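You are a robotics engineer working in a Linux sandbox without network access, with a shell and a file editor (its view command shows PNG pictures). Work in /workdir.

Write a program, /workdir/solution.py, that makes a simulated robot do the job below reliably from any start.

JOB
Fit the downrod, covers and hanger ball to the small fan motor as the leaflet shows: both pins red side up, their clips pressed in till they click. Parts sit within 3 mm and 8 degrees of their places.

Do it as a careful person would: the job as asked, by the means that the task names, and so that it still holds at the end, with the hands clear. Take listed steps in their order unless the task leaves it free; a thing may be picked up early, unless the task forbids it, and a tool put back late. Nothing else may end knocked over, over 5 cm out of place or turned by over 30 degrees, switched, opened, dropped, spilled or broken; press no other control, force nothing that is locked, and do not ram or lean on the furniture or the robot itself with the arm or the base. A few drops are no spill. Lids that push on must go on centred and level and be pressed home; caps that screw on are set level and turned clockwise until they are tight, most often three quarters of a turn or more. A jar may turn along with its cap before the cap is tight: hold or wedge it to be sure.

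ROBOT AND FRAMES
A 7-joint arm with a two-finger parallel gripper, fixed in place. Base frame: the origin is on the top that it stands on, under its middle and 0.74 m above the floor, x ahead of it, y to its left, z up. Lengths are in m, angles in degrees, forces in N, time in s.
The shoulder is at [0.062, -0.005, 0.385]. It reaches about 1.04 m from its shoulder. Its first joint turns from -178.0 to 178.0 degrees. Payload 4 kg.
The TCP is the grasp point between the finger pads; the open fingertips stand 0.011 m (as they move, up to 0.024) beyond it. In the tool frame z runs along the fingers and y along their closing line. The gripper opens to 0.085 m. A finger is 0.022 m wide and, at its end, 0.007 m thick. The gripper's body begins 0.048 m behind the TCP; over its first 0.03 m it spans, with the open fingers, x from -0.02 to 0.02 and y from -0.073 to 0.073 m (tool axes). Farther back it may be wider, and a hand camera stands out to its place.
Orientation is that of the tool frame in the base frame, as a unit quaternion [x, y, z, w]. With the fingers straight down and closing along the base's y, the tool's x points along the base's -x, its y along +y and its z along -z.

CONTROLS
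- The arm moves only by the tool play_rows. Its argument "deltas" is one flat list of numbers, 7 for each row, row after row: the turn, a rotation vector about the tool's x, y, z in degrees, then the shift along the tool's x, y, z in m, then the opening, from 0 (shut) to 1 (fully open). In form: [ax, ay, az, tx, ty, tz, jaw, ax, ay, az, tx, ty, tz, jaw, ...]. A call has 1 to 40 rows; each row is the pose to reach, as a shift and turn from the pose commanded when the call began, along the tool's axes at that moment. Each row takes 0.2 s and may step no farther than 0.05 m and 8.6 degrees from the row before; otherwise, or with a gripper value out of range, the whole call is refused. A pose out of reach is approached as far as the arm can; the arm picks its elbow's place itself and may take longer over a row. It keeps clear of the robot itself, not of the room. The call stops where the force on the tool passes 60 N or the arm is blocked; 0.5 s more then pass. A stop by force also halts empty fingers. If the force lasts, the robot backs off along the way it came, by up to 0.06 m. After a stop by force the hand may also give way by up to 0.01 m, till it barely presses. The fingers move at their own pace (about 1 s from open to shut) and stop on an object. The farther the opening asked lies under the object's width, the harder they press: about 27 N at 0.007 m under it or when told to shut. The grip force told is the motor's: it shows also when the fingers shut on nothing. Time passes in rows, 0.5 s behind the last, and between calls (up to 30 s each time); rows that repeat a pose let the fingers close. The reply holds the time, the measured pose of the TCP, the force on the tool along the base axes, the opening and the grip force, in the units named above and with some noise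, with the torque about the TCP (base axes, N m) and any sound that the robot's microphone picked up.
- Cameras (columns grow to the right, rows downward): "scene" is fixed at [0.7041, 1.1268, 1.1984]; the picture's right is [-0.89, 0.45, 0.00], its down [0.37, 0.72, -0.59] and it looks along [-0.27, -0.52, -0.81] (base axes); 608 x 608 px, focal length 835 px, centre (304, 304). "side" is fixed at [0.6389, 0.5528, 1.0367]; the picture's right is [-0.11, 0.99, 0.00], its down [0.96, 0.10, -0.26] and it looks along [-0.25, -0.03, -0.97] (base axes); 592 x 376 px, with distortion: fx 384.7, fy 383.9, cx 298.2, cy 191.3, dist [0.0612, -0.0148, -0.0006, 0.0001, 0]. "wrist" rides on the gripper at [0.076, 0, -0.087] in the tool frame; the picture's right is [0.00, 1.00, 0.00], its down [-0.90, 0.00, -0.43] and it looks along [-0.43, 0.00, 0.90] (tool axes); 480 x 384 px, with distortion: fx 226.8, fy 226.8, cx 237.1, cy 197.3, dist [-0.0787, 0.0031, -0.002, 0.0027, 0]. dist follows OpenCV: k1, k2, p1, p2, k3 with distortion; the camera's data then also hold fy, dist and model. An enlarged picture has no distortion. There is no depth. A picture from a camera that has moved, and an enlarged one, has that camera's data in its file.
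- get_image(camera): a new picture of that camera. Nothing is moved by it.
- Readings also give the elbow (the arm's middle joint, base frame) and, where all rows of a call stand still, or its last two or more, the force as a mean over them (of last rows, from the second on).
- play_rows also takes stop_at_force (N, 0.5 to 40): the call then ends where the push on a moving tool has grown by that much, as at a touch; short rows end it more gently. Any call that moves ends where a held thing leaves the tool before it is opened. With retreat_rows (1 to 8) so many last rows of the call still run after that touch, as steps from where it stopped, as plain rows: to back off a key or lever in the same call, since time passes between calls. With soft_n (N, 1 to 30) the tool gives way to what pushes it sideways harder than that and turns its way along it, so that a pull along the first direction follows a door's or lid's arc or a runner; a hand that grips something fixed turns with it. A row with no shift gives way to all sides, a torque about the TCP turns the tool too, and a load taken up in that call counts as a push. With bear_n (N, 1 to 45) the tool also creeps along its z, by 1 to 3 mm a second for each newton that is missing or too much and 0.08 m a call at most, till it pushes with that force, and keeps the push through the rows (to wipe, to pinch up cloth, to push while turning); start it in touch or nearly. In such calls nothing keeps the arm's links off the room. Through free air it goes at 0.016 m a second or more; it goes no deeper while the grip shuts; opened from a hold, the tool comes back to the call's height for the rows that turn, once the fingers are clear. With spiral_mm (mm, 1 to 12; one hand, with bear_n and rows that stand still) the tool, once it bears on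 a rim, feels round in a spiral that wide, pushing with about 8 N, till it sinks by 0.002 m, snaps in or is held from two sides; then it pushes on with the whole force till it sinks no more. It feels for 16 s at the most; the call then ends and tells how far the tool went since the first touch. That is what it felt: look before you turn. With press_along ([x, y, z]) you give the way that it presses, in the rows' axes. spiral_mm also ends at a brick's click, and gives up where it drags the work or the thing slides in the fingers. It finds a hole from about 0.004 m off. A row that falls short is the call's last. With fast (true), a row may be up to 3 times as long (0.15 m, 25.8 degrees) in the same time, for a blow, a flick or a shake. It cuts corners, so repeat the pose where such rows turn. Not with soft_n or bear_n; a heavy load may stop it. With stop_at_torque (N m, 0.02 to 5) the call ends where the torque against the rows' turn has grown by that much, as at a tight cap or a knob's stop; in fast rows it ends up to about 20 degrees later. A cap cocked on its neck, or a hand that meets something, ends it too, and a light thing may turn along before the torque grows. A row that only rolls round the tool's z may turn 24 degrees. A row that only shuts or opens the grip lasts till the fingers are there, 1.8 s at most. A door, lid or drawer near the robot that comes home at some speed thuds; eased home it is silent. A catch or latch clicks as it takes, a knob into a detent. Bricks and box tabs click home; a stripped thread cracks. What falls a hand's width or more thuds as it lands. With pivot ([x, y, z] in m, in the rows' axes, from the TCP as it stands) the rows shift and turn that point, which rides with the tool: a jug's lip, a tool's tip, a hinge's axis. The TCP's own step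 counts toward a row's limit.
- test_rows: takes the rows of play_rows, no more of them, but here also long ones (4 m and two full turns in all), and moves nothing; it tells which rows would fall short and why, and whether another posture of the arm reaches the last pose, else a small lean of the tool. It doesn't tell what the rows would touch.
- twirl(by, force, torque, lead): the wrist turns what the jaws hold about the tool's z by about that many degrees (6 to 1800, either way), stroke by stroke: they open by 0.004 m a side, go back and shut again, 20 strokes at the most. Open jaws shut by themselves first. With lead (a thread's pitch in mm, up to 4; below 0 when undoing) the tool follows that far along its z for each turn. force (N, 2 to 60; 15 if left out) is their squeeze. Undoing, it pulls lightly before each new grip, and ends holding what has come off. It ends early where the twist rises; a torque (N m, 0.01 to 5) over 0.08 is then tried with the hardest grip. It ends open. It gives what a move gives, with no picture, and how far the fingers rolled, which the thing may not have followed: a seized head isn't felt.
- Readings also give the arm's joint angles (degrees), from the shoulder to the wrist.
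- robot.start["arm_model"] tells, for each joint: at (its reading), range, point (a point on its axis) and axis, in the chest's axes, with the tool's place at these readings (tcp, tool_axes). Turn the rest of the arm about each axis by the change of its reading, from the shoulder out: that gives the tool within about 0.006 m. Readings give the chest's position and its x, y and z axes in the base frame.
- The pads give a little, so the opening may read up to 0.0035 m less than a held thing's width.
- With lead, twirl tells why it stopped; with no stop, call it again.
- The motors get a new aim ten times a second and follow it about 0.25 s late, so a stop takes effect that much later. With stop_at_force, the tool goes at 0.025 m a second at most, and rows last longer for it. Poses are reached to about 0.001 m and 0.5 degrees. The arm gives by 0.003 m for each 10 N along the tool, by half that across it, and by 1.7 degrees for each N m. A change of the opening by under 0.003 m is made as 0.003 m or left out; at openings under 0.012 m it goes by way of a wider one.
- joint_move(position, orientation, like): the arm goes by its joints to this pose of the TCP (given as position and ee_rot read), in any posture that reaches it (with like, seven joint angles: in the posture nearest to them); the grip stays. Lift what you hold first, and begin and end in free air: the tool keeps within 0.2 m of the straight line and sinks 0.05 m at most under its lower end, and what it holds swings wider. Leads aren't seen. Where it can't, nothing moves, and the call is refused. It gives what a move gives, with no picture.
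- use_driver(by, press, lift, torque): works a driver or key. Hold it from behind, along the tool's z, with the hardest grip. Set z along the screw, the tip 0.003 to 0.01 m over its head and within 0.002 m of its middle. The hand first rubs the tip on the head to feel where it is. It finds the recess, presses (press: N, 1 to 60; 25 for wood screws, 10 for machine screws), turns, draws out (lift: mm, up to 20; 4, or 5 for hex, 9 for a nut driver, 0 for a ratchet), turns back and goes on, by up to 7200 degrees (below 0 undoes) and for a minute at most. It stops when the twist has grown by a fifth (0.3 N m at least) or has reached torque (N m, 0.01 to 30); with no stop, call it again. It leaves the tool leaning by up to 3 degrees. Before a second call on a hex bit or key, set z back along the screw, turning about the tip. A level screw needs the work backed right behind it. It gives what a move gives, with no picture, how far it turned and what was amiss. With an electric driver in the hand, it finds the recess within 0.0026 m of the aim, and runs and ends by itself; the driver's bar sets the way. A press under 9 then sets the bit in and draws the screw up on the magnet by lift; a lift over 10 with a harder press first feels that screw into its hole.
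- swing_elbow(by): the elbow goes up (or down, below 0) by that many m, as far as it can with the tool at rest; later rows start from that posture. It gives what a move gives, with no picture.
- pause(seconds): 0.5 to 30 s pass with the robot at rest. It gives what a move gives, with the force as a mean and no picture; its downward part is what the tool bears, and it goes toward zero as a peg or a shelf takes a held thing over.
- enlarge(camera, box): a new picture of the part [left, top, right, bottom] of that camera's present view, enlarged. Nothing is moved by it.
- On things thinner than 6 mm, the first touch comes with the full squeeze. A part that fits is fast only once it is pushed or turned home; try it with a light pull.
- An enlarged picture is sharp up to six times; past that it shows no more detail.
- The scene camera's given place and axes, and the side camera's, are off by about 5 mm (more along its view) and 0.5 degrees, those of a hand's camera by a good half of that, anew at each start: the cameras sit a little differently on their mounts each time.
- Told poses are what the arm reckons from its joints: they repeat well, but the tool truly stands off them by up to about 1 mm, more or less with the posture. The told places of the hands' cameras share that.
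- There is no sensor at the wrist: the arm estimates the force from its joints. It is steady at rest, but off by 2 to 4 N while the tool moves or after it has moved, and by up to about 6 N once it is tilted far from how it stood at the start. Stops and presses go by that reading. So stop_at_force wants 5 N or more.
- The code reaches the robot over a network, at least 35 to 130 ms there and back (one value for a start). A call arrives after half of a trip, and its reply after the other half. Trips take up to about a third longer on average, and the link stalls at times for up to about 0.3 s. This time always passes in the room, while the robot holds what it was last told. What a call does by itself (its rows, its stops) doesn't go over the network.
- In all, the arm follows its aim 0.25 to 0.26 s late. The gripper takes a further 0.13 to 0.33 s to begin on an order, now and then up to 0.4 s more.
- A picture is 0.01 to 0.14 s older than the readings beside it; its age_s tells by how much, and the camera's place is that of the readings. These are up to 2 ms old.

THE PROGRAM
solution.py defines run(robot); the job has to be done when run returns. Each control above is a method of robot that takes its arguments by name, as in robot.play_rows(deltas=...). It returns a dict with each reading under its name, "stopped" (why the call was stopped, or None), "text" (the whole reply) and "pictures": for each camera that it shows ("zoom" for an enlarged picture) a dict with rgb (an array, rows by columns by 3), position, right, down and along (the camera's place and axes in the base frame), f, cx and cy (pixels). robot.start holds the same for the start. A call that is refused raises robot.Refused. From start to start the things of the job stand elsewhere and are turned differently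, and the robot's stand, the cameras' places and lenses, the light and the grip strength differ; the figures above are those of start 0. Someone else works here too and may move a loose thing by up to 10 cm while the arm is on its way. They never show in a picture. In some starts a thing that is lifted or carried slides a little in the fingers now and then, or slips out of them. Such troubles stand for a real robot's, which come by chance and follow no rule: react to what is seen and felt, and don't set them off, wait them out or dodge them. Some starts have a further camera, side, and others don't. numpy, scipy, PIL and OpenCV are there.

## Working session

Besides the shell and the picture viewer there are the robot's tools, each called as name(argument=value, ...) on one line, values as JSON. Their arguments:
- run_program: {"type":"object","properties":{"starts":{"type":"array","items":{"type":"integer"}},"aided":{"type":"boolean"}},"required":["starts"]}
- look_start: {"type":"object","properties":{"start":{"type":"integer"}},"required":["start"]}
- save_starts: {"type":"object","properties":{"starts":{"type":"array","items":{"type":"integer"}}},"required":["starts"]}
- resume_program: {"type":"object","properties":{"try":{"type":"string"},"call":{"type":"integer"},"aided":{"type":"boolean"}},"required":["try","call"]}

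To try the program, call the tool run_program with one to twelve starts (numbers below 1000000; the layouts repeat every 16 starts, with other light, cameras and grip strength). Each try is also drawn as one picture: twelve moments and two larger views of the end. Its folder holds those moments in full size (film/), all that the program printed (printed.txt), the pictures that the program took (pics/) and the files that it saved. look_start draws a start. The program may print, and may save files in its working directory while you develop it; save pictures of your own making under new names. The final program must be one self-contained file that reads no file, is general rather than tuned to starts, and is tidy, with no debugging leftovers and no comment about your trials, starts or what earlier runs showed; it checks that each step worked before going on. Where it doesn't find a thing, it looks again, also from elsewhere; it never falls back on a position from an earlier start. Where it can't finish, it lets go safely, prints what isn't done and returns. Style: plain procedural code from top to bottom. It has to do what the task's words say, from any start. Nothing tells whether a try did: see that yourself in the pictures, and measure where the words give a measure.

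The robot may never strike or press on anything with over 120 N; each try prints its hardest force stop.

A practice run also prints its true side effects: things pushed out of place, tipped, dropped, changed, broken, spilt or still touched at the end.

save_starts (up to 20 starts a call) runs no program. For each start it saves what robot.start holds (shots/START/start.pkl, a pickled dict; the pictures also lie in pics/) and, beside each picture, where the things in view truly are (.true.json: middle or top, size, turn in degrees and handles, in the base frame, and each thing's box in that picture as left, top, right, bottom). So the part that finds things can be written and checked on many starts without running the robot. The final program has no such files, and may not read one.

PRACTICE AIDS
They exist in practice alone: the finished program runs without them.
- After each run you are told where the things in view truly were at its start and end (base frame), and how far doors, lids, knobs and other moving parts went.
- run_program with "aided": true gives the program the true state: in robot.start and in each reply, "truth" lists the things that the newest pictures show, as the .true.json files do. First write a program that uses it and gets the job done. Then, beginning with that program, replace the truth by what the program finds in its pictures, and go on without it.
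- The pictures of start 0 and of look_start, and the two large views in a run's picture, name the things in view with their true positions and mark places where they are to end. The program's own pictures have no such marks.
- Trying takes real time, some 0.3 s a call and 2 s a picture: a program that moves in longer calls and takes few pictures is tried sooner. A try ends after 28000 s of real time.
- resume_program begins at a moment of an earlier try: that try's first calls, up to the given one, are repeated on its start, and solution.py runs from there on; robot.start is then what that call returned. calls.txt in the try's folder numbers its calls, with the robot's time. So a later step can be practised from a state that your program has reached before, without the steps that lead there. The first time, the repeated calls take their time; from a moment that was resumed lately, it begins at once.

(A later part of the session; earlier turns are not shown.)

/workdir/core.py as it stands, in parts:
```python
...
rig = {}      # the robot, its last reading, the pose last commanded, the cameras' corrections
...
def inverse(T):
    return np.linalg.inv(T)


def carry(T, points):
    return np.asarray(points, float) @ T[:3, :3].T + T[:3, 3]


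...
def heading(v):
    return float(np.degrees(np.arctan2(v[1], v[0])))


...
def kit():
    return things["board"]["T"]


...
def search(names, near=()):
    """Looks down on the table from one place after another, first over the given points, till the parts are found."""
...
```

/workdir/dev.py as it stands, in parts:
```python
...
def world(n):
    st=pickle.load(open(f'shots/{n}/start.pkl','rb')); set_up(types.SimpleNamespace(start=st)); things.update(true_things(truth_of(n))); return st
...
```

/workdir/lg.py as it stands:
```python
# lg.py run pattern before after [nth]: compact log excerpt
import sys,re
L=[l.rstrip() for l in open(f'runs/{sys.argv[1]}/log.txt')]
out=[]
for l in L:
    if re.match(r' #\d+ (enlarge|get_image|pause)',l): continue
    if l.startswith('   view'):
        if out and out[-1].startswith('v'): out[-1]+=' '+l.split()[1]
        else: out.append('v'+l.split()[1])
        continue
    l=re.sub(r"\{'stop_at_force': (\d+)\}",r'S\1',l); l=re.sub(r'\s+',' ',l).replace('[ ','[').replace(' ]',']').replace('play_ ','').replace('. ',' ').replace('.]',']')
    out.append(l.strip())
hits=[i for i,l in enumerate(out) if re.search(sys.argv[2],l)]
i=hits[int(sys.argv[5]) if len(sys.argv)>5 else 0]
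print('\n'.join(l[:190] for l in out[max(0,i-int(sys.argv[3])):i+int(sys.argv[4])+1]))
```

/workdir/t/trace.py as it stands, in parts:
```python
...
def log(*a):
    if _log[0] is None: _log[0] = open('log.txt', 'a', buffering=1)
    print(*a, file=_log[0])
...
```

```bash
cd /workdir; python3 lg.py 016_start113 ">> bring_in lower pin" 0 75 | cut -c1-200
```

```text
>> bring_in lower pin
#106 t 143.5 [-21.1 -148.1 310.3] [149.4 18 165.3] F [-0.7 0.1 -1.1] w 12.4
#107 joint t 151.6 [90.2 1.9 309.9] [-1.4 24.2 176.4] F [-2 -1 1.8] w 12.4 [-20 51 1 50 11 101 19]
#108 t 153.8 [90.3 1.1 130.5] [-1.5 24.2 176.2] F [-2 -1.4 2.1] w 12.4
v49 50
OBSERVE ok ['lower pin', 'rod'] ['motor'] [0.81, 0.78, 0.62] [[0.69, 1.0], [0.91, 0.28]] drift [-0.2 0.4 -0.7] [-0 -0 -0]
lower pin change [-0 0.1 0.2] [-0.5 3.6 0.3] now [70.2 0.4 107.5] [-0.7 3.8 0] misfit [54.2 0.6 3.8]
rod change [0 0 -0] [0 0.1 -0.1] now [0.5 -0.4 90.9] [-0.4 0.1 -0.1] misfit [-0.1 0.6 0.4]
#112 S8 t 157.4 [85.2 1.8 131.3] [-0.6 20.5 176.7] F [-1 -0.7 2] w 12.4
v51 52
OBSERVE ok ['lower pin', 'rod'] ['motor'] [0.79, 0.73, 0.67] [[0.62, 1.0], [0.9, 0.27]] drift [-0.1 0.8 -0.5] [-0.1 -0 -0]
lower pin change [0.1 -0 0.1] [0.1 0.4 0.1] now [67.2 0.5 107.3] [0.3 0.4 0.4] misfit [51.2 0.6 0.6]
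rod change [0 -0 -0] [0.1 0 0.1] now [0.5 -0.4 90.9] [-0.3 0.1 -0] misfit [-0.1 0.6 0.3]
#116 S8 t 160.4 [82.5 1.2 130.2] [-0.7 20.1 176.2] F [-1 -0 1.9] w 12.4
v53 54
OBSERVE ok ['lower pin', 'rod'] ['motor'] [0.79, 0.73, 0.66] [[0.62, 1.0], [0.92, 0.27]] drift [-0 0.3 -0.6] [-0.1 -0 -0]
lower pin change [-0.3 0 -0] [-0.2 0.8 0.3] now [64 -0.4 106.4] [0 0.7 0.2] misfit [48 0.7 0.7]
rod change [-0 0 -0] [0.1 -0 -0] now [0.5 -0.3 90.9] [-0.2 0.1 -0.1] misfit [-0.1 0.6 0.2]
#120 S8 t 163.9 [80.5 1.1 131.1] [-0.7 19.2 176.1] F [-0.9 1.1 1.3] w 12.4
>> slide_home lower pin
#121 {'stop_at_force': 7.037037037037037} t 166.7 [64.5 1.4 132.1] [-0.7 19.3 176.1] F [-2.2 -1.6 1.5] w 12.4
v55 56
OBSERVE ok ['lower pin', 'rod'] ['motor'] [0.88, 0.88, 0.68] [[0.83, 0.84], [0.92, 0.29]] drift [-0 0.3 -0.5] [-0.1 -0 -0.1]
lower pin change [-0.1 0.1 -0.3] [-0.6 -1 -0.2] now [46.4 0.2 107.1] [-0.5 -1 -0.1] misfit [30.4 0.2 1.1]
rod change [0 0.1 -0] [1.1 0.1 -0.2] now [0.5 -0.3 90.9] [0.9 0.2 -0.3] misfit [-0.1 0.6 1]
#125 {'stop_at_force': 7.037037037037037} t 171.6 [48 0.9 131.2] [-0.7 19.3 176.1] F [-1.7 -1.2 2.5] w 12.0
v57 58
OBSERVE ok ['lower pin', 'rod'] ['motor'] [0.85, 0.64, 0.79] [[0.82, 0.69], [0.87, 0.29]] drift [-0.3 0.3 -0.1] [-0.1 -0 -0]
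lower pin change [-0.3 -0 -0.2] [-0 0.5 0.2] now [29.7 -0.6 106.2] [-0.5 -0.5 0.1] misfit [13.7 1 0.7]
rod change [-0 0.1 -0] [-0.1 -0.2 0.1] now [0.5 -0.2 90.9] [0.8 -0 -0.2] misfit [-0.1 0.5 0.9]
#129 {'stop_at_force': 7.037037037037037} t 176.4 [33.7 1.4 131.8] [-0.7 19.3 176.1] F [-2.1 -0.4 2.1] w 12.0
v59 60
OBSERVE ok ['lower pin', 'rod'] ['motor'] [0.84, 0.78, 0.83] [[0.81, 0.65], [0.86, 0.29]] drift [-0.3 0.3 -0.1] [-0.1 -0.1 -0]
lower pin change [0.2 -0.1 0.2] [0.5 -0 -0.4] now [15.2 0.1 106.6] [0 -0.5 -0.4] misfit [-0.8 0.4 0.6]
rod change [-0 0.1 -0] [0.3 -0 0.1] now [0.5 -0.1 90.9] [1.1 -0 -0.1] misfit [-0.1 0.5 1.2]
>> let_go lower pin
#133 t 179.2 [33.8 1.5 131.7] [-0.7 19.3 176.1] F [-2 -0.1 2.5] w 24.0
#134 t 181.5 [62.3 6.8 172.4] [-0.7 19.3 176.1] F [-2 -0.9 3] w 24.0
v61 62
OBSERVE ok ['lower pin', 'rod'] ['motor'] [0.77, 0.98, 0.9] [[0.76, 0.65], [0.78, 0.65]] drift [-0.4 0.4 -0.2] [-0.1 -0.1 -0]
lower pin change [0.2 -0.1 -0.8] [-0.8 -0.2 1.7] now [15.4 0.1 105.8] [-0.7 -0.7 1.3] misfit [-0.6 1.2 1.7]
rod change [-0.1 0.1 -0] [-0.2 -0.4 0.1] now [0.4 -0.1 90.9] [0.9 -0.5 -0] misfit [-0.1 0.4 1]
DONE lower pin [-0.6 1.2 1.7] [15.4 0.1 105.8] [-0.7 -0.7 1.3]
==== checkpoint lower pin call 137
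PLAN lower clip cpu 8 ('[0 24.8 49] [-90 -32 180]', 'cost 21', 'direct')
>> pick lower clip
#138 t 194.1 [61.7 6.5 310.6] [-0.7 19.2 176.1] F [-2.2 -0.5 2.5] w 24.0
#139 joint t 199.5 [-185.8 -111.8 310.6] [180 25.1 180] F [-1.3 -0.3 0.7] w 24.0 [-65 15 19 116 -38 53 -74]
#140 t 201.8 [-186.1 -111.5 108.5] [-179.9 25.1 180] F [-1.4 -0.6 0.6] w 24.0
v63 64
OBSERVE ok ['lower clip'] [] [0.95] [[0.9, 0.79], [0.99, 0.78]] drift [-0.1 0.5 -0] [0 -0 -0]
lower clip change [-0.7 -0.6 -0.1] [-0 1.9 -0.3] now [-145.7 -115 13.6] [-0 1.9 -0.3]
#144 t 204.5 [-186 -111.2 108.7] [-179.9 25.1 180] F [-1.5 -0.2 0.6] w 13.2
#145 t 205.7 [-186.1 -111.5 130.3] [-179.9 25.1 -179.9] F [-1 -0.6 -0.2] w 13.2
#146 joint t 209.3 [-144.3 -89.9 129.9] [-88.8 -32.3 177.9] F [-0.6 0.9 3.2] w 13.2 [-28 40 6 137 -62 -27 5]
#147 t 210.2 [-143.6 -90.1 107.2] [-88.9 -32.2 177.9] F [-1.2 1.2 2.8] w 13.2
v65 66
OBSERVE ok ['lower clip'] [] [0.97] [[0.94, 0.79], [0.99, 0.78]] drift [0 0.3 0] [-0 0 -0]
lower clip change [0.6 0.2 0.1] [-0.4 -0.3 -0] now [-145.1 -114.9 13.6] [-0.5 1.7 -0.3]
#151 S8 t 214.5 [-144.2 -89.3 77] [-89.4 -32.2 177.9] F [0.2 1.4 1.7] w 13.2
v67 68
OBSERVE ok ['lower clip'] [] [0.96] [[0.95, 0.79], [0.97, 0.75]] drift [0 0.3 0] [-0 0 -0]
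lower clip change [-0.1 0 0.1] [-0.8 0.1 -0] now [-145.2 -114.9 13.7] [-1.3 1.7 -0.4]
#155 S8 t 218.8 [-143.5 -89.5 62.3] [-89.8 -32.2 177.8] F [-1.2 1.5 2.9] w 13.2
#156 t 220.0 [-143.6 -89.2 62.5] [-90 -32.5 178] F [-0.6 1.4 2.9] w 1.2
>> lift lower clip
#157 t 223.0 [-143.3 -89.4 107.7] [-90 -32.5 178] F [0.1 1.5 2.4] w 1.2
v69 70
OBSERVE ok ['lower clip'] [] [0.93] [[0.86, 1.0], [0.99, 0.87]] drift [-0.2 0.3 -0] [-0 -0 -0]
lower clip change [-0.4 -0.5 -0.2] [-2.2 0.5 0.3] now [-145.3 -115.4 58.8] [-3.2 2.2 -0.4]
>> bring_in lower clip
#161 t 226.6 [-143.3 -89.3 220] [-90 -32.5 178] F [-1.1 1.1 1.1] w 1.2
#162 joint t 228.1 [-47 36.9 219.9] [-88.3 -32.4 -179.4] F [-0.9 0.4 2.6] w 1.2 [-6 26 -1 127 -120 -38 45]
#163 t 229.1 [-47.8 36.6 188.8] [-88.3 -32.4 -179.4] F [-0.3 -0.1 1.9] w 1.2
v71 72
OBSERVE ok ['lower clip', 'lower pin', 'rod'] ['motor'] [0.83, 0.81, 0.93, 0.91] [[0.83, 1.0], [0.0, 0.0]] drift [-0.6 0 -0.3] [0 -0.1 -0]
```

```bash
cd /workdir; python3 lg.py 016_start113 ">> click_home" 8 400 | cut -c1-170 | grep -v "^v\|^rod change" | sed 's/change \[[^]]*\] \[[^]]*\]//; s/drift.*//' | awk 'NR<=75 || 0' 
```

```text
#175 S8 t 242.5 [-22.1 25.8 163.4] [-88 -34.4 -179] F [-0.2 1.1 2.2] w 1.2
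OBSERVE ok ['lower clip', 'lower pin', 'rod'] ['motor'] [0.84, 0.78, 0.95, 0.86] [[0.84, 1.0], [0.0, 0.0]] 
lower clip  now [-20.1 -0.1 114.8] [0.3 0 0.1] misfit [18.3 0.3 0.3]
lower pin  now [16.1 -0.2 106.4] [-0.2 -0.2 0.9] misfit [0.1 0.6 0.9]
#179 S8 t 245.3 [-22 25.9 160.1] [-88.5 -34.9 -179.1] F [-0.1 0.2 2.1] w 1.2
>> click_home lower clip
>> find_hole lower clip
#180 S6 t 248.6 [-22.3 26.5 153.1] [-88.4 -34.9 -179.2] F [-1.2 1 3.1] w 1.2 STOP row 13: the force on the tool changed b
OBSERVE ok ['lower clip', 'lower pin', 'rod'] ['motor'] [0.89, 0.59, 0.96, 0.86] [[0.89, 0.96], [0.0, 0.0]] 
lower clip  now [-20.5 0.4 104.6] [-1.1 0 0.1] misfit [8.4 0.6 1.1]
lower pin  now [16.2 -0.1 106] [0.1 0.1 7.7] misfit [0.2 1 7.7]
#184 S15 t 254.2 [-21.9 26.4 165.7] [-88.5 -34.9 -179.1] F [0.6 1.7 2.1] w 1.2
OBSERVE ok ['lower clip', 'lower pin', 'rod'] ['motor'] [0.89, 0.59, 0.96, 0.85] [[0.9, 1.0], [0.0, 0.0]] 
lower clip  now [-20.4 -0 116.6] [-1.1 -0 -0.4] misfit [20.6 0.3 1.2]
lower pin  now [16 -0.3 105.7] [0 0.3 13.7] misfit [0 1.3 13.7]
#188 S8 t 258.1 [-23 25.6 163.1] [-87.5 -34.4 -179.2] F [-1.1 -0.9 2.8] w 1.2
OBSERVE ok ['lower clip', 'lower pin', 'rod'] ['motor'] [0.92, 0.58, 0.95, 0.86] [[0.82, 1.0], [0.0, 0.0]] 
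lower clip  now [-20.9 -1 114.5] [0.3 -0 0.2] misfit [18.5 0.8 0.3]
lower pin  now [16 -0.3 105.5] [-0.2 0.6 17.3] misfit [-0 1.6 17.3]
#192 S8 t 262.8 [-21.2 26.6 159.7] [-87.5 -34.4 -179.2] F [-0.6 0.4 2.2] w 1.2
#193 S6 t 265.9 [-21.6 26.3 153.2] [-87.5 -34.4 -179.2] F [-1.6 0.5 4] w 1.2 STOP row 13: the force on the tool changed b
OBSERVE ok ['lower clip', 'lower pin', 'rod'] ['motor'] [0.83, 0.67, 0.94, 0.86] [[0.86, 0.96], [0.0, 0.0]] 
lower clip  now [-19.3 0.3 104.4] [0.3 -0 1.2] misfit [8.3 1.1 1.2]
lower pin  now [16.2 -0 105.4] [0.4 0.7 17.2] misfit [0.2 1.6 17.2]
#197 S15 t 271.6 [-21.6 26.7 165.8] [-87.6 -34.4 -179] F [0.2 1 1.6] w 1.2
OBSERVE ok ['lower clip', 'lower pin', 'rod'] ['motor'] [0.9, 0.54, 0.95, 0.87] [[0.9, 1.0], [0.0, 0.0]] 
lower clip  now [-19.4 -2.9 117] [1.5 0.1 -0.4] misfit [21.2 3 1.6]
lower pin  now [16.1 0 105.1] [0.1 0.9 24.1] misfit [0.1 1.9 24.1]
#201 S8 t 276.2 [-22.3 28.8 162.8] [-89 -33.9 -179.1] F [-1.1 2 1.3] w 1.2
OBSERVE ok ['lower clip', 'lower pin', 'rod'] ['motor'] [0.86, 0.59, 0.96, 0.88] [[0.86, 1.0], [0.0, 0.0]] 
lower clip  now [-20.6 -0.1 113.9] [1.3 -0.3 0.4] misfit [18.1 0.1 1.4]
lower pin  now [16 0.1 105] [0.3 0.9 24.8] misfit [0 2 24.8]
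#205 S8 t 280.4 [-21.3 28.9 159.5] [-90.5 -34.5 -179] F [-0 1.6 1.7] w 1.2
#206 S6 t 283.5 [-21.7 29.9 152.8] [-90.5 -34.5 -179] F [-0 2 3.4] w 1.2 STOP row 13: the force on the tool changed b
OBSERVE ok ['lower clip', 'lower pin', 'rod'] ['motor'] [0.88, 0.59, 0.92, 0.87] [[0.88, 0.97], [0.0, 0.0]] 
lower clip  now [-20.6 0.9 104.1] [-0.2 -0.3 0.3] misfit [8.5 0.8 0.5]
lower pin  now [16.1 -0.5 104.9] [-1 0.7 36.8] misfit [0.1 2.1 36.9]
#210 S15 t 289.2 [-21.9 29 165.6] [-90.5 -34.4 -178.9] F [-1.8 0.4 1.9] w 1.2
OBSERVE ok ['lower clip', 'lower pin', 'rod'] ['motor'] [0.81, 0.61, 0.96, 0.85] [[0.83, 1.0], [0.0, 0.0]] 
lower clip  now [-21.1 0.2 116.6] [-0.1 -0.3 0.3] misfit [20.9 0.6 0.5]
lower pin  now [16 -0.5 104.9] [-0.9 0.8 40.7] misfit [0 2.2 40.7]
#214 S8 t 293.4 [-20.8 29.3 161.6] [-90.1 -34.8 -179.7] F [-0.8 0.5 3.3] w 1.2
OBSERVE ok ['lower clip', 'lower pin', 'rod'] ['motor'] [0.85, 0.6, 0.96, 0.86] [[0.81, 1.0], [0.0, 0.0]] 
lower clip  now [-20.2 0.5 113.3] [-0.1 0.2 0.3] misfit [17.7 0.5 0.4]
lower pin  now [16.2 -0.4 104.9] [-0.7 0.9 42.6] misfit [0.2 2.1 42.6]
#218 S8 t 297.2 [-20.6 29.4 159.7] [-90.1 -34.9 -179.6] F [-0.3 1.4 3.1] w 1.2
#219 S6 t 300.8 [-21 30.2 151.9] [-89.8 -34.9 -179.6] F [-1 2 3.4] w 1.2 STOP row 14: the force on the tool changed b
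OBSERVE ok ['lower clip', 'lower pin', 'rod'] ['motor'] [0.84, 0.67, 0.97, 0.87] [[0.87, 0.96], [0.0, 0.0]] 
lower clip  now [-20 1.3 103.7] [-0.1 0 0.6] misfit [7.8 1.9 0.6]
lower pin  now [16.3 -0.2 105] [0.6 1 46.2] misfit [0.3 2 46.2]
>> press_down lower clip
#223 t 305.1 [-20.9 28.6 152.2] [-89.8 -35 -179.6] F [-1.5 3.2 5.9] w 1.2
#224 t 306.1 [-20.4 28.5 152.1] [-90 -35.2 -179.4] F [-1.3 3.4 10] w 1.2
#225 t 307.1 [-20.4 28.6 152] [-90 -35.3 -179.3] F [-1 3.8 11.7] w 1.2
#226 t 308.1 [-20.2 28.2 152] [-90.1 -35.4 -179.2] F [-1.3 4.3 13.7] w 1.2
#227 t 309.0 [-20 28.3 151.8] [-90.1 -35.5 -179.3] F [-1.3 4.8 15.6] w 1.6
#228 t 310.1 [-20.4 28.5 150.7] [-90.2 -35.5 -179.1] F [-1.1 5.3 14.9] w 1.2
#229 t 311.1 [-20.8 28.1 149.5] [-90.2 -35.4 -179] F [-0.7 5.7 15.8] w 1.2
#230 t 312.0 [-20.8 28.6 148.5] [-90.1 -35.5 -179.3] F [-1.2 6.2 16.9] w 1.2
#231 t 313.0 [-20.6 28.6 148.2] [-90.1 -35.5 -179.3] F [-1.7 7 18.6] w 1.2
#232 t 313.9 [-20.2 28.9 148.1] [-90.2 -35.6 -179.2] F [-1.7 7.6 20.5] w 1.6
#233 t 314.9 [-20 29 147.8] [-90 -35.7 -179.2] F [-2.2 9.6 23.2] w 1.6
#234 t 316.1 [-20.6 27.3 142.8] [-90.1 -35.3 -179.1] F [-2.1 6.8 15.3] w 1.2
#235 t 317.2 [-20.5 27.6 141.3] [-90.1 -35.5 -179.3] F [-3 4.8 15.3] w 1.2
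#236 t 318.2 [-20.6 28.1 140.8] [-90.2 -35.5 -179.1] F [-1.9 5.1 15.1] w 1.2
#237 t 319.2 [-20.2 29.1 139.6] [-90 -35.6 -179.2] F [-2.9 6.4 17] w 1.2
#238 t 320.3 [-20.4 29 139.5] [-90.2 -35.5 -179.1] F [-2.4 8.1 18.9] w 1.2
#239 t 321.3 [-20.4 29 139.3] [-90.1 -35.6 -179] F [-2.9 8.9 20.8] w 1.2
#240 t 322.2 [-20.3 29 139.1] [-90.1 -35.6 -179] F [-3.3 10.7 23.4] w 1.2
#241 t 323.2 [-20.7 28.6 136.4] [-90 -35.5 -179] F [-3.5 11.6 21] w 1.2
#242 t 324.2 [-20.8 28.6 136.3] [-90.1 -35.7 -179] F [-3.4 10.8 21.6] w 1.2
#243 t 325.3 [-20.7 28.5 136.1] [-90.1 -35.7 -179] F [-5.4 13.4 24.9] w 1.2
#244 t 326.3 [-20.7 28.4 136] [-90.1 -35.7 -179] F [-5.9 14 27.3] w 1.2
#245 t 327.3 [-20.7 28.4 135.9] [-90.3 -35.9 -178.8] F [-6.2 14.2 29.4] w 1.2
#246 t 328.2 [-20.6 28.3 135.3] [-90.3 -36.1 -178.8] F [-6.9 14.9 31.4] w 1.2
```

```bash
cd /workdir; python3 lg.py 016_start113 ">> click_home" 8 400 | grep "^v" | tr '\n' ';'; cat ov.py; rm -f v/a.png; python3 ov.py 016_start113 4 400 - 77 79 81 83 85 87 91 97 103 105 107 109 && echo ok
```

```text
v77 78;v79 80;v81 82;v83 84;v85 86;v87 88;v89 90;v91 92;v93 94;v95 96;v97 98;v99 100;v101 102;v103 104;v105 106;v107 108;# ov.py run cols width names ids... : saved views with the outlines of the named things as believed when the picture was taken
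import sys
from dev import *
run,cols,w,names=sys.argv[1],int(sys.argv[2]),int(sys.argv[3]),[n.replace('_',' ') for n in sys.argv[4].split(',') if n!='-']
ims=[]
for n in sys.argv[5:]:
    v=view(run,int(n)); B={k:dict(T=T,held=h,shape=SHAPES[k.split()[-1]]) for k,(T,h) in v['things'].items()}
    ims.append(draw(v,[B[k] for k in names if k in B],scale=min(w/v['rgb'].shape[1],0.8*w/v['rgb'].shape[0]),others=list(B.values())))
tile(ims,cols,'v/a.png'); print('ok')Traceback (most recent call last):
  File "/workdir/ov.py", line 7, in <module>
    v=view(run,int(n)); B={k:dict(T=T,held=h,shape=SHAPES[k.split()[-1]]) for k,(T,h) in v['things'].items()}
  File "/workdir/dev.py", line 33, in view
    d=pickle.load(open(f'runs/{run}/view{n:03d}.pkl','rb')); p=d['picture']; p['rgb']=cv2.imdecode(p['rgb'],1)
                  ~~~~^^^^^^^^^^^^^^^^^^^^^^^^^^^^^^^^^^^^
FileNotFoundError: [Errno 2] No such file or directory: 'runs/016_start113/view109.pkl'
```

```bash
cd /workdir; rm -f v/a.png; python3 ov.py 016_start113 4 400 - 77 79 81 83 85 87 91 97 101 103 105 107 && echo ok
```

```text
ok
ok
```

View /workdir/v/a.png

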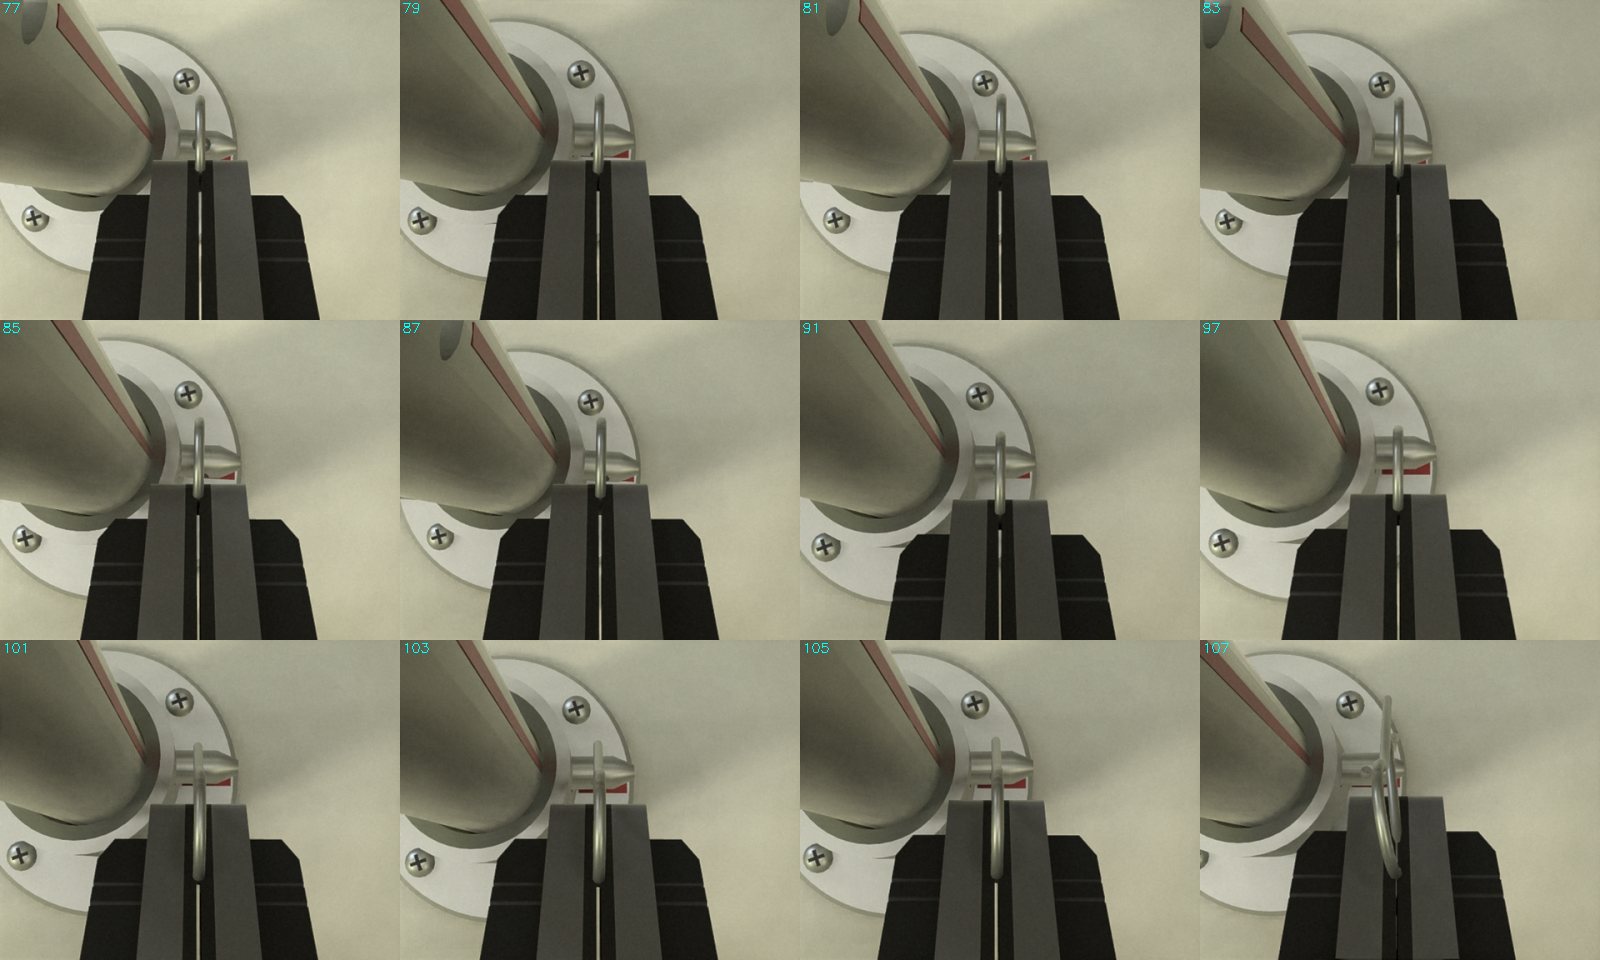

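```bash
cd /workdir; cat > t/clipsum.py <<'E'
import sys,re,glob
for run in sys.argv[1:]:
    L=open(f'runs/{run}/log.txt').read().split('\n')
    out=[];mode=None
    for i,l in enumerate(L):
        if l.startswith('>> click_home'): out.append('\n  '+l[14:]+':'); mode='c'
        if l.startswith('>> let_go') : mode=None
        if not mode: continue
        if l.startswith('>> press_down'): out.append('PRESS'); pz=None
        if l.startswith('>> roll_up'): out.append('ROLL')
        if l.startswith('OBSERVE'):
            m=re.search(r'\[\[([\d., ]+)\], \[([\d., ]+)\]\]',l); sc=m.group(2)
            c=re.search(r'misfit \[(.*?)\]',L[i+1]); p=re.search(r'now \[.*?\] \[(.*?)\]',L[i+2])
            out.append('(%s|r%s|%s)'%(' '.join(c.group(1).split()) if c else '?',p.group(1).split()[-1] if p else '?',sc.split(',')[1].strip()))
        if 'STOP' in l: out.append('STOP')
        if 'snap' in l: out.append('SNAP F'+re.search(r'F \[(.*?)\]',l).group(1).split()[-1])
    print(run,' '.join(out)[:1300])
E
python3 t/clipsum.py 016_start112 016_start114 016_start119 016_start122 016_start124 016_start125 016_start126
```

```text
016_start112 
  lower clip: (5.7 0.5 0.4|r0.6|0.84) PRESS SNAP F3.9 ROLL (0.8 0.6 1.4|r-0.4|0.77)
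016_start114 
  lower clip: (4.9 0.3 0.4|r-0.4|0.75) PRESS SNAP F6.9 ROLL (-2.2 1.7 2.|r-5.3|0.71) (-2.7 2.2 1.3|r-0.5|0.69)
016_start119 
  lower clip: (4.8 0.4 0.6|r-1.8|0.44) PRESS SNAP F6.7 ROLL (-0.2 0.6 2.5|r-3.|0.31) 
  upper clip: (5. 0.4 0.2|r-1.3|0.32) PRESS SNAP F9.4 ROLL (-0.9 2.2 3.7|r-0.4|0.17)
016_start122 
  lower clip: (4.7 0.4 0.2|r-3.4|0.81) PRESS SNAP F8. ROLL (0.6 1. 3.7|r-3.8|0.71) 
  upper clip: (4.8 0.4 0.4|r-0.3|0.62) PRESS SNAP F4.8 ROLL (0.2 0.2 1.6|r-0.3|0.59)
016_start124 
  lower clip: (5.4 0.4 0.4|r-1.|0.0) PRESS SNAP F14.1 ROLL (-5.7 0.9 1.|r-5.3|0.0) (-2.5 3.3 4.6|r-3.3|0.0) (-5.3 3.1 1.8|r-5.6|0.0) (-5.3 2. 5.1|r-2.4|0.0) 
  upper clip: (5.7 0.2 0.9|r-1.1|0.22) PRESS SNAP F7.9 ROLL (-1.8 0.5 1.4|r-1.5|0.0)
016_start125 
  lower clip: (5.8 0.3 0.3|r0.3|0.8) PRESS SNAP F9.4 ROLL (0.3 0.3 0.5|r0.1|0.67) 
  upper clip: (5.7 0.7 2.2|r0.1|0.58) PRESS SNAP F8.2 ROLL (-0.1 0.3 2.7|r1.1|0.53)
016_start126 
  lower clip: STOP (11.1 1.4 0.5|r2.|0.0) (20.9 1.7 0.5|r2.9|0.0) (18.1 0.6 1.3|r2.3|0.12) STOP (10.9 2. 0.5|r-1.4|0.0) (20.9 1.7 1.5|r-0.4|0.0) (19.4 1.6 0.8|r-0.2|0.14) STOP (11.7 0.2 0.9|r6.3|0.1) (20.6 0.8 1.8|r10.1|0.11) (18.7 0.9 0.2|r11.1|0.0) STOP (11.3 1.7 0.3|r4.8|0.0) (20.9 0.4 0.4|r2.1|0.0) (17.9 0.7 0.2|r2.|0.0) STOP (12.4 1.9 0.7|r1.6|0.11) (21.2 2.1 0.8|r-0.|0.11) (17.7 0.6 1.4|r-0.4|0.0) STOP (10.8 2.1 1.3|r-13.8|0.0) (21.6 1.5 2.|r-6.|0.0) (18.2 0.5 1.3|r-3.4|0.08) STOP (11.9 2. 1.5|r-2.5|0.13) (20.9 2. 2.2|r-0.6|0.12) (19.1 2. 0.9|r-0.7|0.11) (5.5 1.8 0.6|r-1.1|0.0) PRESS (5.6 4.1 0.8|r-0.7|0.0) (5.5 4.2 1.1|r-0.8|0.0) (21. 4.5 0.9|r-0.6|0.0) (17.3 0.3 0.6|r-0.7|0.0) (4.3 2.3 2.5|r15.6|0.0) (20.2 2.8 2.5|r21.6|0.0) (18.6 1.3 2.5|r24.9|0.0) (5.2 1.3 1.|r26.8|0.0) PRESS (6.3 5.4 1.6|r30.7|0.0) (5.3 5.4 2.5|r31.5|0.0) (20. 6.1 3.|r32.1|0.0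) (16.8 5.1 2.1|r30.5|0.0) (6.1 1.6 1.7|r30.8|0.0) PRESS (4.8 6.5 1.7|r30.8|0.0) (3.9 6.3 7.5|r31.5|0.0)
```

```bash
cd /workdir; python3 lg.py 016_start113 ">> lift lower clip" 0 48 | grep -E "^lower clip|^lower pin|OBSERVE|^#" | cut -c1-150; echo; python3 lg.py 016_start126 ">> lift lower clip" 0 48 | grep -E "^lower clip|^lower pin|OBSERVE" | cut -c1-150;  python3 lg.py 016_start126 ">> click_home" 8 400 | grep "^v" | tr '\n' ';'
```

```text
#157 t 223.0 [-143.3 -89.4 107.7] [-90 -32.5 178] F [0.1 1.5 2.4] w 1.2
OBSERVE ok ['lower clip'] [] [0.93] [[0.86, 1.0], [0.99, 0.87]] drift [-0.2 0.3 -0] [-0 -0 -0]
lower clip change [-0.4 -0.5 -0.2] [-2.2 0.5 0.3] now [-145.3 -115.4 58.8] [-3.2 2.2 -0.4]
#161 t 226.6 [-143.3 -89.3 220] [-90 -32.5 178] F [-1.1 1.1 1.1] w 1.2
#162 joint t 228.1 [-47 36.9 219.9] [-88.3 -32.4 -179.4] F [-0.9 0.4 2.6] w 1.2 [-6 26 -1 127 -120 -38 45]
#163 t 229.1 [-47.8 36.6 188.8] [-88.3 -32.4 -179.4] F [-0.3 -0.1 1.9] w 1.2
OBSERVE ok ['lower clip', 'lower pin', 'rod'] ['motor'] [0.83, 0.81, 0.93, 0.91] [[0.83, 1.0], [0.0, 0.0]] drift [-0.6 0 -0.3] [0 -0.1 -0]
lower clip change [-0.2 0.5 -0] [0.3 0.4 1.5] now [-45.4 12 139.5] [0.1 0.3 1.6] misfit [43.3 28 1.6]
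lower pin change [1 -0.2 0.6] [0.6 0 -0.1] now [16.4 -0.2 106.4] [-0.1 -0.6 1.2] misfit [0.4 0.6 1.4]
#167 S8 t 234.4 [-22.4 25.9 168.4] [-88.4 -34 -179.1] F [-2.2 0.9 1.6] w 1.2
OBSERVE ok ['lower clip', 'lower pin', 'rod'] ['motor'] [0.85, 0.72, 0.95, 0.86] [[0.79, 1.0], [0.0, 0.0]] drift [-0.8 -0.1 -0] [0 -0.1 0]
lower clip change [-0 0.2 -0] [-0.4 0.1 0.4] now [-20.6 0.4 119.6] [-0.3 0.1 0.5] misfit [23.2 0.7 0.6]
lower pin change [-0.1 -0.1 0.1] [-0.1 0.1 -0.1] now [16.3 -0.2 106.5] [-0.2 -0.5 1.2] misfit [0.3 0.5 1.3]
#171 S8 t 238.3 [-22.4 26 166.1] [-88 -34.4 -179] F [-0.9 1.5 2.2] w 1.2
OBSERVE ok ['lower clip', 'lower pin', 'rod'] ['motor'] [0.86, 0.72, 0.94, 0.86] [[0.86, 1.0], [0.0, 0.0]] drift [-0.6 0.1 0.4] [0 -0.2 -0]
lower clip change [0 0.2 -0.1] [-0.1 -0.1 0.3] now [-20.3 -0.1 117.2] [0.1 0 0.3] misfit [20.8 0.1 0.3]
lower pin change [-0 0 0] [-0 0.1 -0.1] now [16.3 -0.2 106.5] [-0.2 -0.4 1.1] misfit [0.3 0.5 1.2]
#175 S8 t 242.5 [-22.1 25.8 163.4] [-88 -34.4 -179] F [-0.2 1.1 2.2] w 1.2
OBSERVE ok ['lower clip', 'lower pin', 'rod'] ['motor'] [0.84, 0.78, 0.95, 0.86] [[0.84, 1.0], [0.0, 0.0]] drift [-0.7 0 0.4] [0 -0.2 -0]
lower clip change [0 -0.1 -0] [0.2 -0 -0.3] now [-20.1 -0.1 114.8] [0.3 0 0.1] misfit [18.3 0.3 0.3]
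lower pin change [-0.2 0.1 -0.1] [-0 0.1 -0.2] now [16.1 -0.2 106.4] [-0.2 -0.2 0.9] misfit [0.1 0.6 0.9]
#179 S8 t 245.3 [-22 25.9 160.1] [-88.5 -34.9 -179.1] F [-0.1 0.2 2.1] w 1.2
#180 S6 t 248.6 [-22.3 26.5 153.1] [-88.4 -34.9 -179.2] F [-1.2 1 3.1] w 1.2 STOP row 13: the force on the tool changed b
OBSERVE ok ['lower clip', 'lower pin', 'rod'] ['motor'] [0.89, 0.59, 0.96, 0.86] [[0.89, 0.96], [0.0, 0.0]] drift [-0.7 -0.1 0.5] [0 -0.2 0]
lower clip change [-0.1 0.3 -0] [-0.8 -0 0.6] now [-20.5 0.4 104.6] [-1.1 0 0.1] misfit [8.4 0.6 1.1]
lower pin change [0 0 -0.4] [0.3 0.3 6.8] now [16.2 -0.1 106] [0.1 0.1 7.7] misfit [0.2 1 7.7]
#184 S15 t 254.2 [-21.9 26.4 165.7] [-88.5 -34.9 -179.1] F [0.6 1.7 2.1] w 1.2
OBSERVE ok ['lower clip', 'lower pin', 'rod'] ['motor'] [0.89, 0.59, 0.96, 0.85] [[0.9, 1.0], [0.0, 0.0]] drift [-0.5 0.2 0.3] [0 -0.2 -0]
lower clip change [-0 -0.4 -0] [-0.1 -0.1 -0.6] now [-20.4 -0 116.6] [-1.1 -0 -0.4] misfit [20.6 0.3 1.2]
lower pin change [-0.1 -0.2 -0.3] [-0.1 0.2 6] now [16 -0.3 105.7] [0 0.3 13.7] misfit [0 1.3 13.7]
#188 S8 t 258.1 [-23 25.6 163.1] [-87.5 -34.4 -179.2] F [-1.1 -0.9 2.8] w 1.2

OBSERVE ok ['lower clip'] [] [0.86] [[0.77, 0.87], [0.94, 0.88]] drift [-0 0.7 -0.1] [-0 -0 -0]
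lower clip change [0.5 0.1 0.1] [-0.3 -0.5 -0.1] now [-145.2 -114.4 58.2] [-0.5 2.7 -0.4]
OBSERVE ok ['lower clip', 'lower pin', 'rod'] ['motor'] [0.88, 0.76, 0.93, 0.9] [[0.88, 0.69], [0.0, 0.0]] drift [-0.1 0.7 0.2] [-0 -0.1 -0]
lower clip change [0.3 2.6 -0.5] [-1.6 -0.5 2.4] now [-45.7 11.6 140.2] [-1.8 -0.2 2.6] misfit [43.5 27 3.2]
lower pin change [-0.5 0.3 -0.4] [-1.5 -0.2 -0.3] now [15.2 0.2 106.1] [0.5 0.6 -1.2] misfit [-0.8 0.9 1.4]
OBSERVE ok ['lower clip', 'lower pin', 'rod'] ['motor'] [0.93, 0.71, 0.94, 0.83] [[0.83, 0.73], [0.0, 0.0]] drift [0.1 0.7 0.3] [0 -0.1 -0]
lower clip change [0 0.9 -0] [-0.2 -0.3 2] now [-21.2 1 121] [0.1 -0.4 2] misfit [24.4 1 2]
lower pin change [0 -0 -0] [-0.1 -0 0.2] now [15.2 0.2 106.1] [0.3 0.5 -1] misfit [-0.8 1 1.2]
OBSERVE ok ['lower clip', 'lower pin', 'rod'] ['motor'] [0.88, 0.68, 0.96, 0.84] [[0.86, 0.68], [0.0, 0.0]] drift [0.2 0.9 0.2] [0 -0.2 -0]
lower clip change [-0 0.9 -0.2] [-0.4 0 2.8] now [-21 0.5 117.4] [-0.4 -0.2 2.7] misfit [21 0.8 2.8]
lower pin change [-0.3 0.1 -0.2] [-0 0 -0.1] now [14.9 0.2 105.9] [0.3 0.5 -1.1] misfit [-1.1 1.1 1.2]
OBSERVE ok ['lower clip', 'lower pin', 'rod'] ['motor'] [0.88, 0.68, 0.98, 0.84] [[0.87, 0.63], [0.0, 0.0]] drift [0.3 0.9 0.5] [0 -0.2 -0]
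lower clip change [-0 1 -0.1] [0.8 0.1 0.4] now [-21.2 0.8 114.4] [0.8 0.1 0.6] misfit [18 1.2 1]
lower pin change [-0.1 -0.1 -0] [0.4 0 -0.2] now [14.9 0.2 105.9] [0.8 0.5 -1.3] misfit [-1.1 1.1 1.6]
OBSERVE ok ['lower clip', 'lower pin', 'rod'] ['motor'] [0.84, 0.79, 0.97, 0.83] [[0.84, 0.68], [0.0, 0.0]] drift [0.4 0.7 0.3] [0 -0.2 -0]
lower clip change [-0.1 0.3 -0.2] [0.1 0.1 -0.2] now [-22.4 0.5 107.5] [-0 0.3 -0.3] misfit [11.1 1.4 0.5]
lower pin change [0.5 0.2 -0] [0.1 -0.1 3.3] now [15.4 0.4 105.9] [0.8 0.4 2] misfit [-0.6 1.2 2.2]
OBSERVE ok ['lower clip', 'lower pin', 'rod'] ['motor'] [0.82, 0.77, 0.98, 0.82] [[0.82, 0.58], [0.0, 0.0]] drift [0.4 0.8 0.2] [0 -0.2 -0]
lower clip change [0.2 0.6 -0.1] [-0.3 -0.2 0.7] now [-22.4 1.1 117.2] [-0.3 0.1 0.4] misfit [20.9 1.7 0.5]
lower pin change [0.1 0.1 -0] [-0.1 -0.1 0.9] now [15.5 0.4 105.8] [0.7 0.3 2.9] misfit [-0.5 1.2 3]
v79 80;v81 82;v83 84;v85 86;v87 88;v89 90;v91 92;v93 94;v95 96;v97 98;v99 100;v101 102;v103 104;v105 106;v107 108;v109 110;v111 112;v113 114;v115 116;v117 118;v119 120;v121 122;v123 124;v125 126;v127 128;v129 130;v131 132;v133 134;v135 136;v137 138;v139 140;v141 142;v143 144;v145 146;v147 148;v149 150;v151 152;v153 154;
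```

```bash
cd /workdir; cat dev.py | sed -n 1,200p | cut -c1-220; cat > t/cams.py <<'E'
from dev import *
for n in range(16):
    world(n); K=inverse(kit()); c=rig['cameras']
    print(n,'base',K[:3,3].round(),'yaw',round(heading(K[:3,0])),{k:carry(K,1000*np.array(c[k]['position'])).round().tolist() for k in c if k!='wrist'})
E
python3 -m t.cams
```

```text
import json,numpy as np,cv2
from PIL import Image
def load(path):
    c=json.load(open(path[:-4]+'.json')); c={k:(np.array(v) if isinstance(v,list) else v) for k,v in c.items()}
    c['rgb']=np.array(Image.open(path).convert('RGB')); return c
def pr(c,P):
    d=np.array(P)-c['position']; z=d@c['along']
    return np.stack([c['f']*(d@c['right'])/z+c['cx']-.5,c['f']*(d@c['down'])/z+c['cy']-.5],-1)
def rect(c,O,ex,ey,xr,yr,res=0.1,grid=5,shift=(0,0)):
    """rectified picture on a plane, mm grid"""
    xs=np.arange(xr[0],xr[1],res); ys=np.arange(yr[1],yr[0],-res)
    X,Y=np.meshgrid(xs,ys); P=np.array(O)+(X[...,None]*np.array(ex)+Y[...,None]*np.array(ey))/1000
    uv=(pr(c,P)+shift).astype(np.float32); im=cv2.remap(c['rgb'],uv[...,0],uv[...,1],cv2.INTER_CUBIC)
    ov=im.copy()
    for x in range(int(np.ceil(xr[0]/grid))*grid,int(xr[1]),grid):
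        u=int(round((x-xr[0])/res)); cv2.line(ov,(u,0),(u,len(ys)),(0,255,255),1); 
    for y in range(int(np.ceil(yr[0]/grid))*grid,int(yr[1]),grid):
        v=int(round((yr[1]-y)/res)); cv2.line(ov,(0,v),(len(xs),v),(0,255,255),1)
    im=cv2.addWeighted(im,.75,ov,.25,0)
    for x in range(int(np.ceil(xr[0]/grid))*grid,int(xr[1]),grid): cv2.putText(im,str(x),(int((x-xr[0])/res)+1,10),0,.35,(255,0,255))
    for y in range(int(np.ceil(yr[0]/grid))*grid,int(yr[1]),grid): cv2.putText(im,str(y),(0,int((yr[1]-y)/res)-1),0,.35,(255,0,255))
    return im
def tile(ims,cols,out):
    h=max(i.shape[0] for i in ims);w=max(i.shape[1] for i in ims)
    W=np.zeros((h*((len(ims)+cols-1)//cols),w*cols,3),np.uint8)
    for k,i in enumerate(ims): W[(k//cols)*h:(k//cols)*h+i.shape[0],(k%cols)*w:(k%cols)*w+i.shape[1]]=i
    Image.fromarray(W).save(out)
import pickle,core
from core import *
np.set_printoptions(precision=2,suppress=True,linewidth=200)
def lenses(): return dict(wrist=estimate(np.eye(4),[3,3,4,.3,.3,.3]),scene=estimate(np.eye(4),[5,5,10,.5,.5,.5]))
def view(run,n,lens=None):
    d=pickle.load(open(f'runs/{run}/view{n:03d}.pkl','rb')); p=d['picture']; p['rgb']=cv2.imdecode(p['rgb'],1)
    if lens is None:
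        lens=lenses()
        for k in lens: lens[k]['T']=d['lens'][k]
    if 'arm' not in rig: set_up(types.SimpleNamespace(start=pickle.load(open('shots/0/start.pkl','rb'))))
    if 'arm' in d: rig['arm']=d['arm']
    rig['joints']=d['joints'] if 'joints' in d else (postures(d['tool'],np.zeros(7)) or [np.zeros(7)])[0]
    rig.update(tool=d['tool'],width=d['width'],mount=d['mount'],lens=lens,drift=d.get('drift',np.eye(4)))
    v=make_view(p,d['camera']); v.update(id=n,things=d['things'],truth=d['truth'],call=d['call'],reading=d['tool']); return v
def draw(v,bodies=(),scale=1,others=(),text='',crop=None):
    im=cv2.resize(v['rgb'],None,fx=scale,fy=scale,interpolation=cv2.INTER_CUBIC if scale>1 else cv2.INTER_AREA)
    for b in bodies:
        P,T=outline(v,b,[o for o in others if o is not b])
        for u in (project(v,carry(placed(b,v),P))+.5)*scale-.5: im[min(int(round(u[1])),im.shape[0]-1),min(int(round(u[0])),im.shape[1]-1)]=(255,0,255)
    if crop: im=np.ascontiguousarray(im[int(crop[1]*scale):int(crop[3]*scale),int(crop[0]*scale):int(crop[2]*scale)])
    cv2.putText(im,f"{v.get('id','')} {text}",(2,12),0,.45,(0,255,255)); return im
def pt(T): return '%s %s'%(np.round(T[:3,3],2),np.round(Rotation.from_matrix(T[:3,:3]).as_euler('ZYX',degrees=True),2))
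from scipy.spatial import cKDTree
from scipy.optimize import least_squares
def refine(pairs,unknowns,par,rebuild,reaches=(6,4,3,2),others=(),psig=2.0):
    """joint fit of poses and shape parameters; rebuild(par) resets the bodies' shapes"""
    keys=list(par); p00=np.array([par[k] for k in keys],float)
    for reach in reaches:
        rebuild(par); obs=[]; pairs=[(v,b) for v,b in pairs if len(outline(v,b,[o for o in others if o is not b])[0])>3]
        for v,b in pairs:
            P,T=outline(v,b,[o for o in others if o is not b]); px,n=pixels_and_normals(v,b,P,T); o,c=nearest_edges(v,px,n,reach)
            obs.append((P,T,px+o[:,None]*n,n,np.sqrt(c)))
        T0=[u['T'].copy() for u in unknowns]; last=[None]
        def res(x):
            if last[0] is None or np.any(last[0]!=x[:len(keys)]):
                par.update(zip(keys,x)); rebuild(par); last[0]=x[:len(keys)].copy()
            out=[(x[:len(keys)]-p00)/psig]
            for i,u in enumerate(unknowns):
                d=x[len(keys)+6*i:][:6]; u['T']=T0[i]@shift(d[:3])@turn(d[3:]); E=inverse(u['prior'])@u['T']; out.append(np.r_[E[:3,3],turn_vector(E)]/u['spread'])
            for (v,b),(P,T,t,n,c) in zip(pairs,obs):
                Q,U=edges_from(b['shape'],carry(inverse(placed(b,v)),eye_pose(v)[:3,3]))
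                j=cKDTree(np.c_[Q,3*U]).query(np.c_[P,3*T])[1]
                Q=Q[j]+U[j]*np.sum((P-Q[j])*U[j],1)[:,None]
                r=np.sum((project(v,carry(placed(b,v),Q))-t)*n,1); s=0.4*reach
                out.append(c*r/np.sqrt(1+(r/s)**2))
            return np.concatenate(out)
        x=np.r_[[par[k] for k in keys],np.zeros(6*len(unknowns))]
        for it in range(3):
            r=res(x); J=np.array([(res(x+0.004*e)-r)/0.004 for e in np.eye(len(x))]).T
            d=np.linalg.lstsq(J,-r,rcond=None)[0]
            x=min((x+a*d for a in (0,.1,.3,.6,1)),key=lambda y:np.sum(res(y)**2))
        res(x)
    print({k:round(float(v),2) for k,v in par.items()},np.array([support(v,b,others) for v,b in pairs]))

import types,glob
def truth_of(n):
    tr={}
    for f in sorted(glob.glob(f'shots/{n}/pics/*.true.json')):
        for t in json.load(open(f))['things']: tr[(t['name'],tuple(t['centre']))]=t
    return list(tr.values())
def true_things(tr):
    out={}
    rod=[t for t in tr if 'short' in t['name']][0]
    K=shift(rod['centre'][0]*1000,rod['centre'][1]*1000,0)@turn(Z,rod['yaw']-25)@shift(-175,-65,0)
    for n in ('motor','board','holders'): out[n]=estimate(K,[1,1,.4,.05,.05,.3],SHAPES[n])
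    k=0
    for t in tr:
        n=t['name'].split()[-1].replace('downrod','rod'); T=shift(np.array(t['centre'])*1000)@turn(Z,t['yaw'])
        if n=='pin':
            k+=1; R=turn(Y,-t['tilt']) if t['tilt']<60 else turn(Y,-5)@turn(X,90)
            out['pin %d'%k]=estimate(T@R@shift(16,0,0),[1]*6,SHAPES['pin'])
        elif n in ('rod','cover','ring','canopy','ball'):
            if t['tilt']>2: T=shift(T[:3,3])@turn(K[:3,0],t['tilt'])
            out[n]=estimate(T@shift(0,0,-SHAPES[n]['bound'][0][2]),[1]*6,SHAPES[n])
    for i,(x,y) in enumerate(CLIP_BLOCKS): out['clip %d'%(i+1)]=estimate(K@shift(x,y-3.5,13.2)@turn(X,1.),[1]*6,SHAPES['clip'])
    return out
def world(n):
    st=pickle.load(open(f'shots/{n}/start.pkl','rb')); set_up(types.SimpleNamespace(start=st)); things.update(true_things(truth_of(n))); return st
def state(run,n):
    s=pickle.load(open(f'runs/{run}/state{n:03d}.pkl','rb')); rig.clear(); things.clear(); rig.update(s['rig'])
    for k,t in s['things'].items(): things[k]=dict(t,shape=SHAPES[k.split()[-1]])
0 base [-490.  282.    0.] yaw -90 {'scene': [637.0, -422.0, 1198.0], 'side': [63.0, -357.0, 1037.0]}
1 base [-440.  232.    0.] yaw 0 {'scene': [-626.0, -441.0, 652.0], 'side': [-23.0, -357.0, 1043.0]}
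2 base [ 560. -118.    0.] yaw 180 {'scene': [-716.0, -632.0, 1045.0], 'side': [-59.0, -387.0, 1028.0]}
3 base [-440.  232.    0.] yaw -45 {'scene': [662.0, -447.0, 622.0], 'side': [-114.0, -289.0, 1019.0]}
4 base [-490.  232.    0.] yaw -45 {'scene': [506.0, -343.0, 929.0], 'side': [33.0, -460.0, 1428.0]}
5 base [-440.  281.    0.] yaw -45 {'scene': [893.0, -449.0, 1030.0], 'side': [28.0, -355.0, 1090.0]}
6 base [-439.  282.    0.] yaw -45 {'scene': [686.0, -444.0, 620.0], 'side': [-91.0, -271.0, 1032.0]}
7 base [-440.  282.    0.] yaw -90 {'scene': [806.0, -589.0, 1016.0], 'side': [151.0, -99.0, 1086.0]}
8 base [-490.  232.    0.] yaw -45 {'scene': [581.0, -352.0, 807.0], 'side': [-123.0, -294.0, 1042.0]}
9 base [-490.  232.    0.] yaw -45 {'scene': [-617.0, -273.0, 714.0], 'side': [-8.0, -320.0, 1041.0]}
10 base [-541.  232.    0.] yaw -45 {'scene': [984.0, -548.0, 771.0], 'side': [12.0, -353.0, 1009.0]}
11 base [-440.  282.    0.] yaw -90 {'scene': [388.0, -563.0, 845.0], 'side': [-174.0, -322.0, 1002.0]}
12 base [ 560. -118.    0.] yaw 135 {'scene': [-613.0, -384.0, 648.0], 'side': [232.0, -321.0, 973.0]}
13 base [-490.  232.    0.] yaw -45 {'scene': [584.0, -343.0, 804.0], 'side': [-109.0, -518.0, 1302.0]}
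14 base [-440.  282.    0.] yaw 0 {'scene': [438.0, -478.0, 797.0], 'side': [-160.0, -263.0, 970.0]}
15 base [-440.  282.    0.] yaw -90 {'scene': [850.0, -598.0, 906.0], 'side': [-57.0, -287.0, 1076.0]}
```

```bash
cd /workdir; rm -f v/a.png v/b.png; python3 ov.py 016_start126 4 400 lower_clip 69 70 71 72 73 74 77 78 79 80 103 104 && cp v/a.png v/b.png && echo ok
```

```text
ok
ok
```

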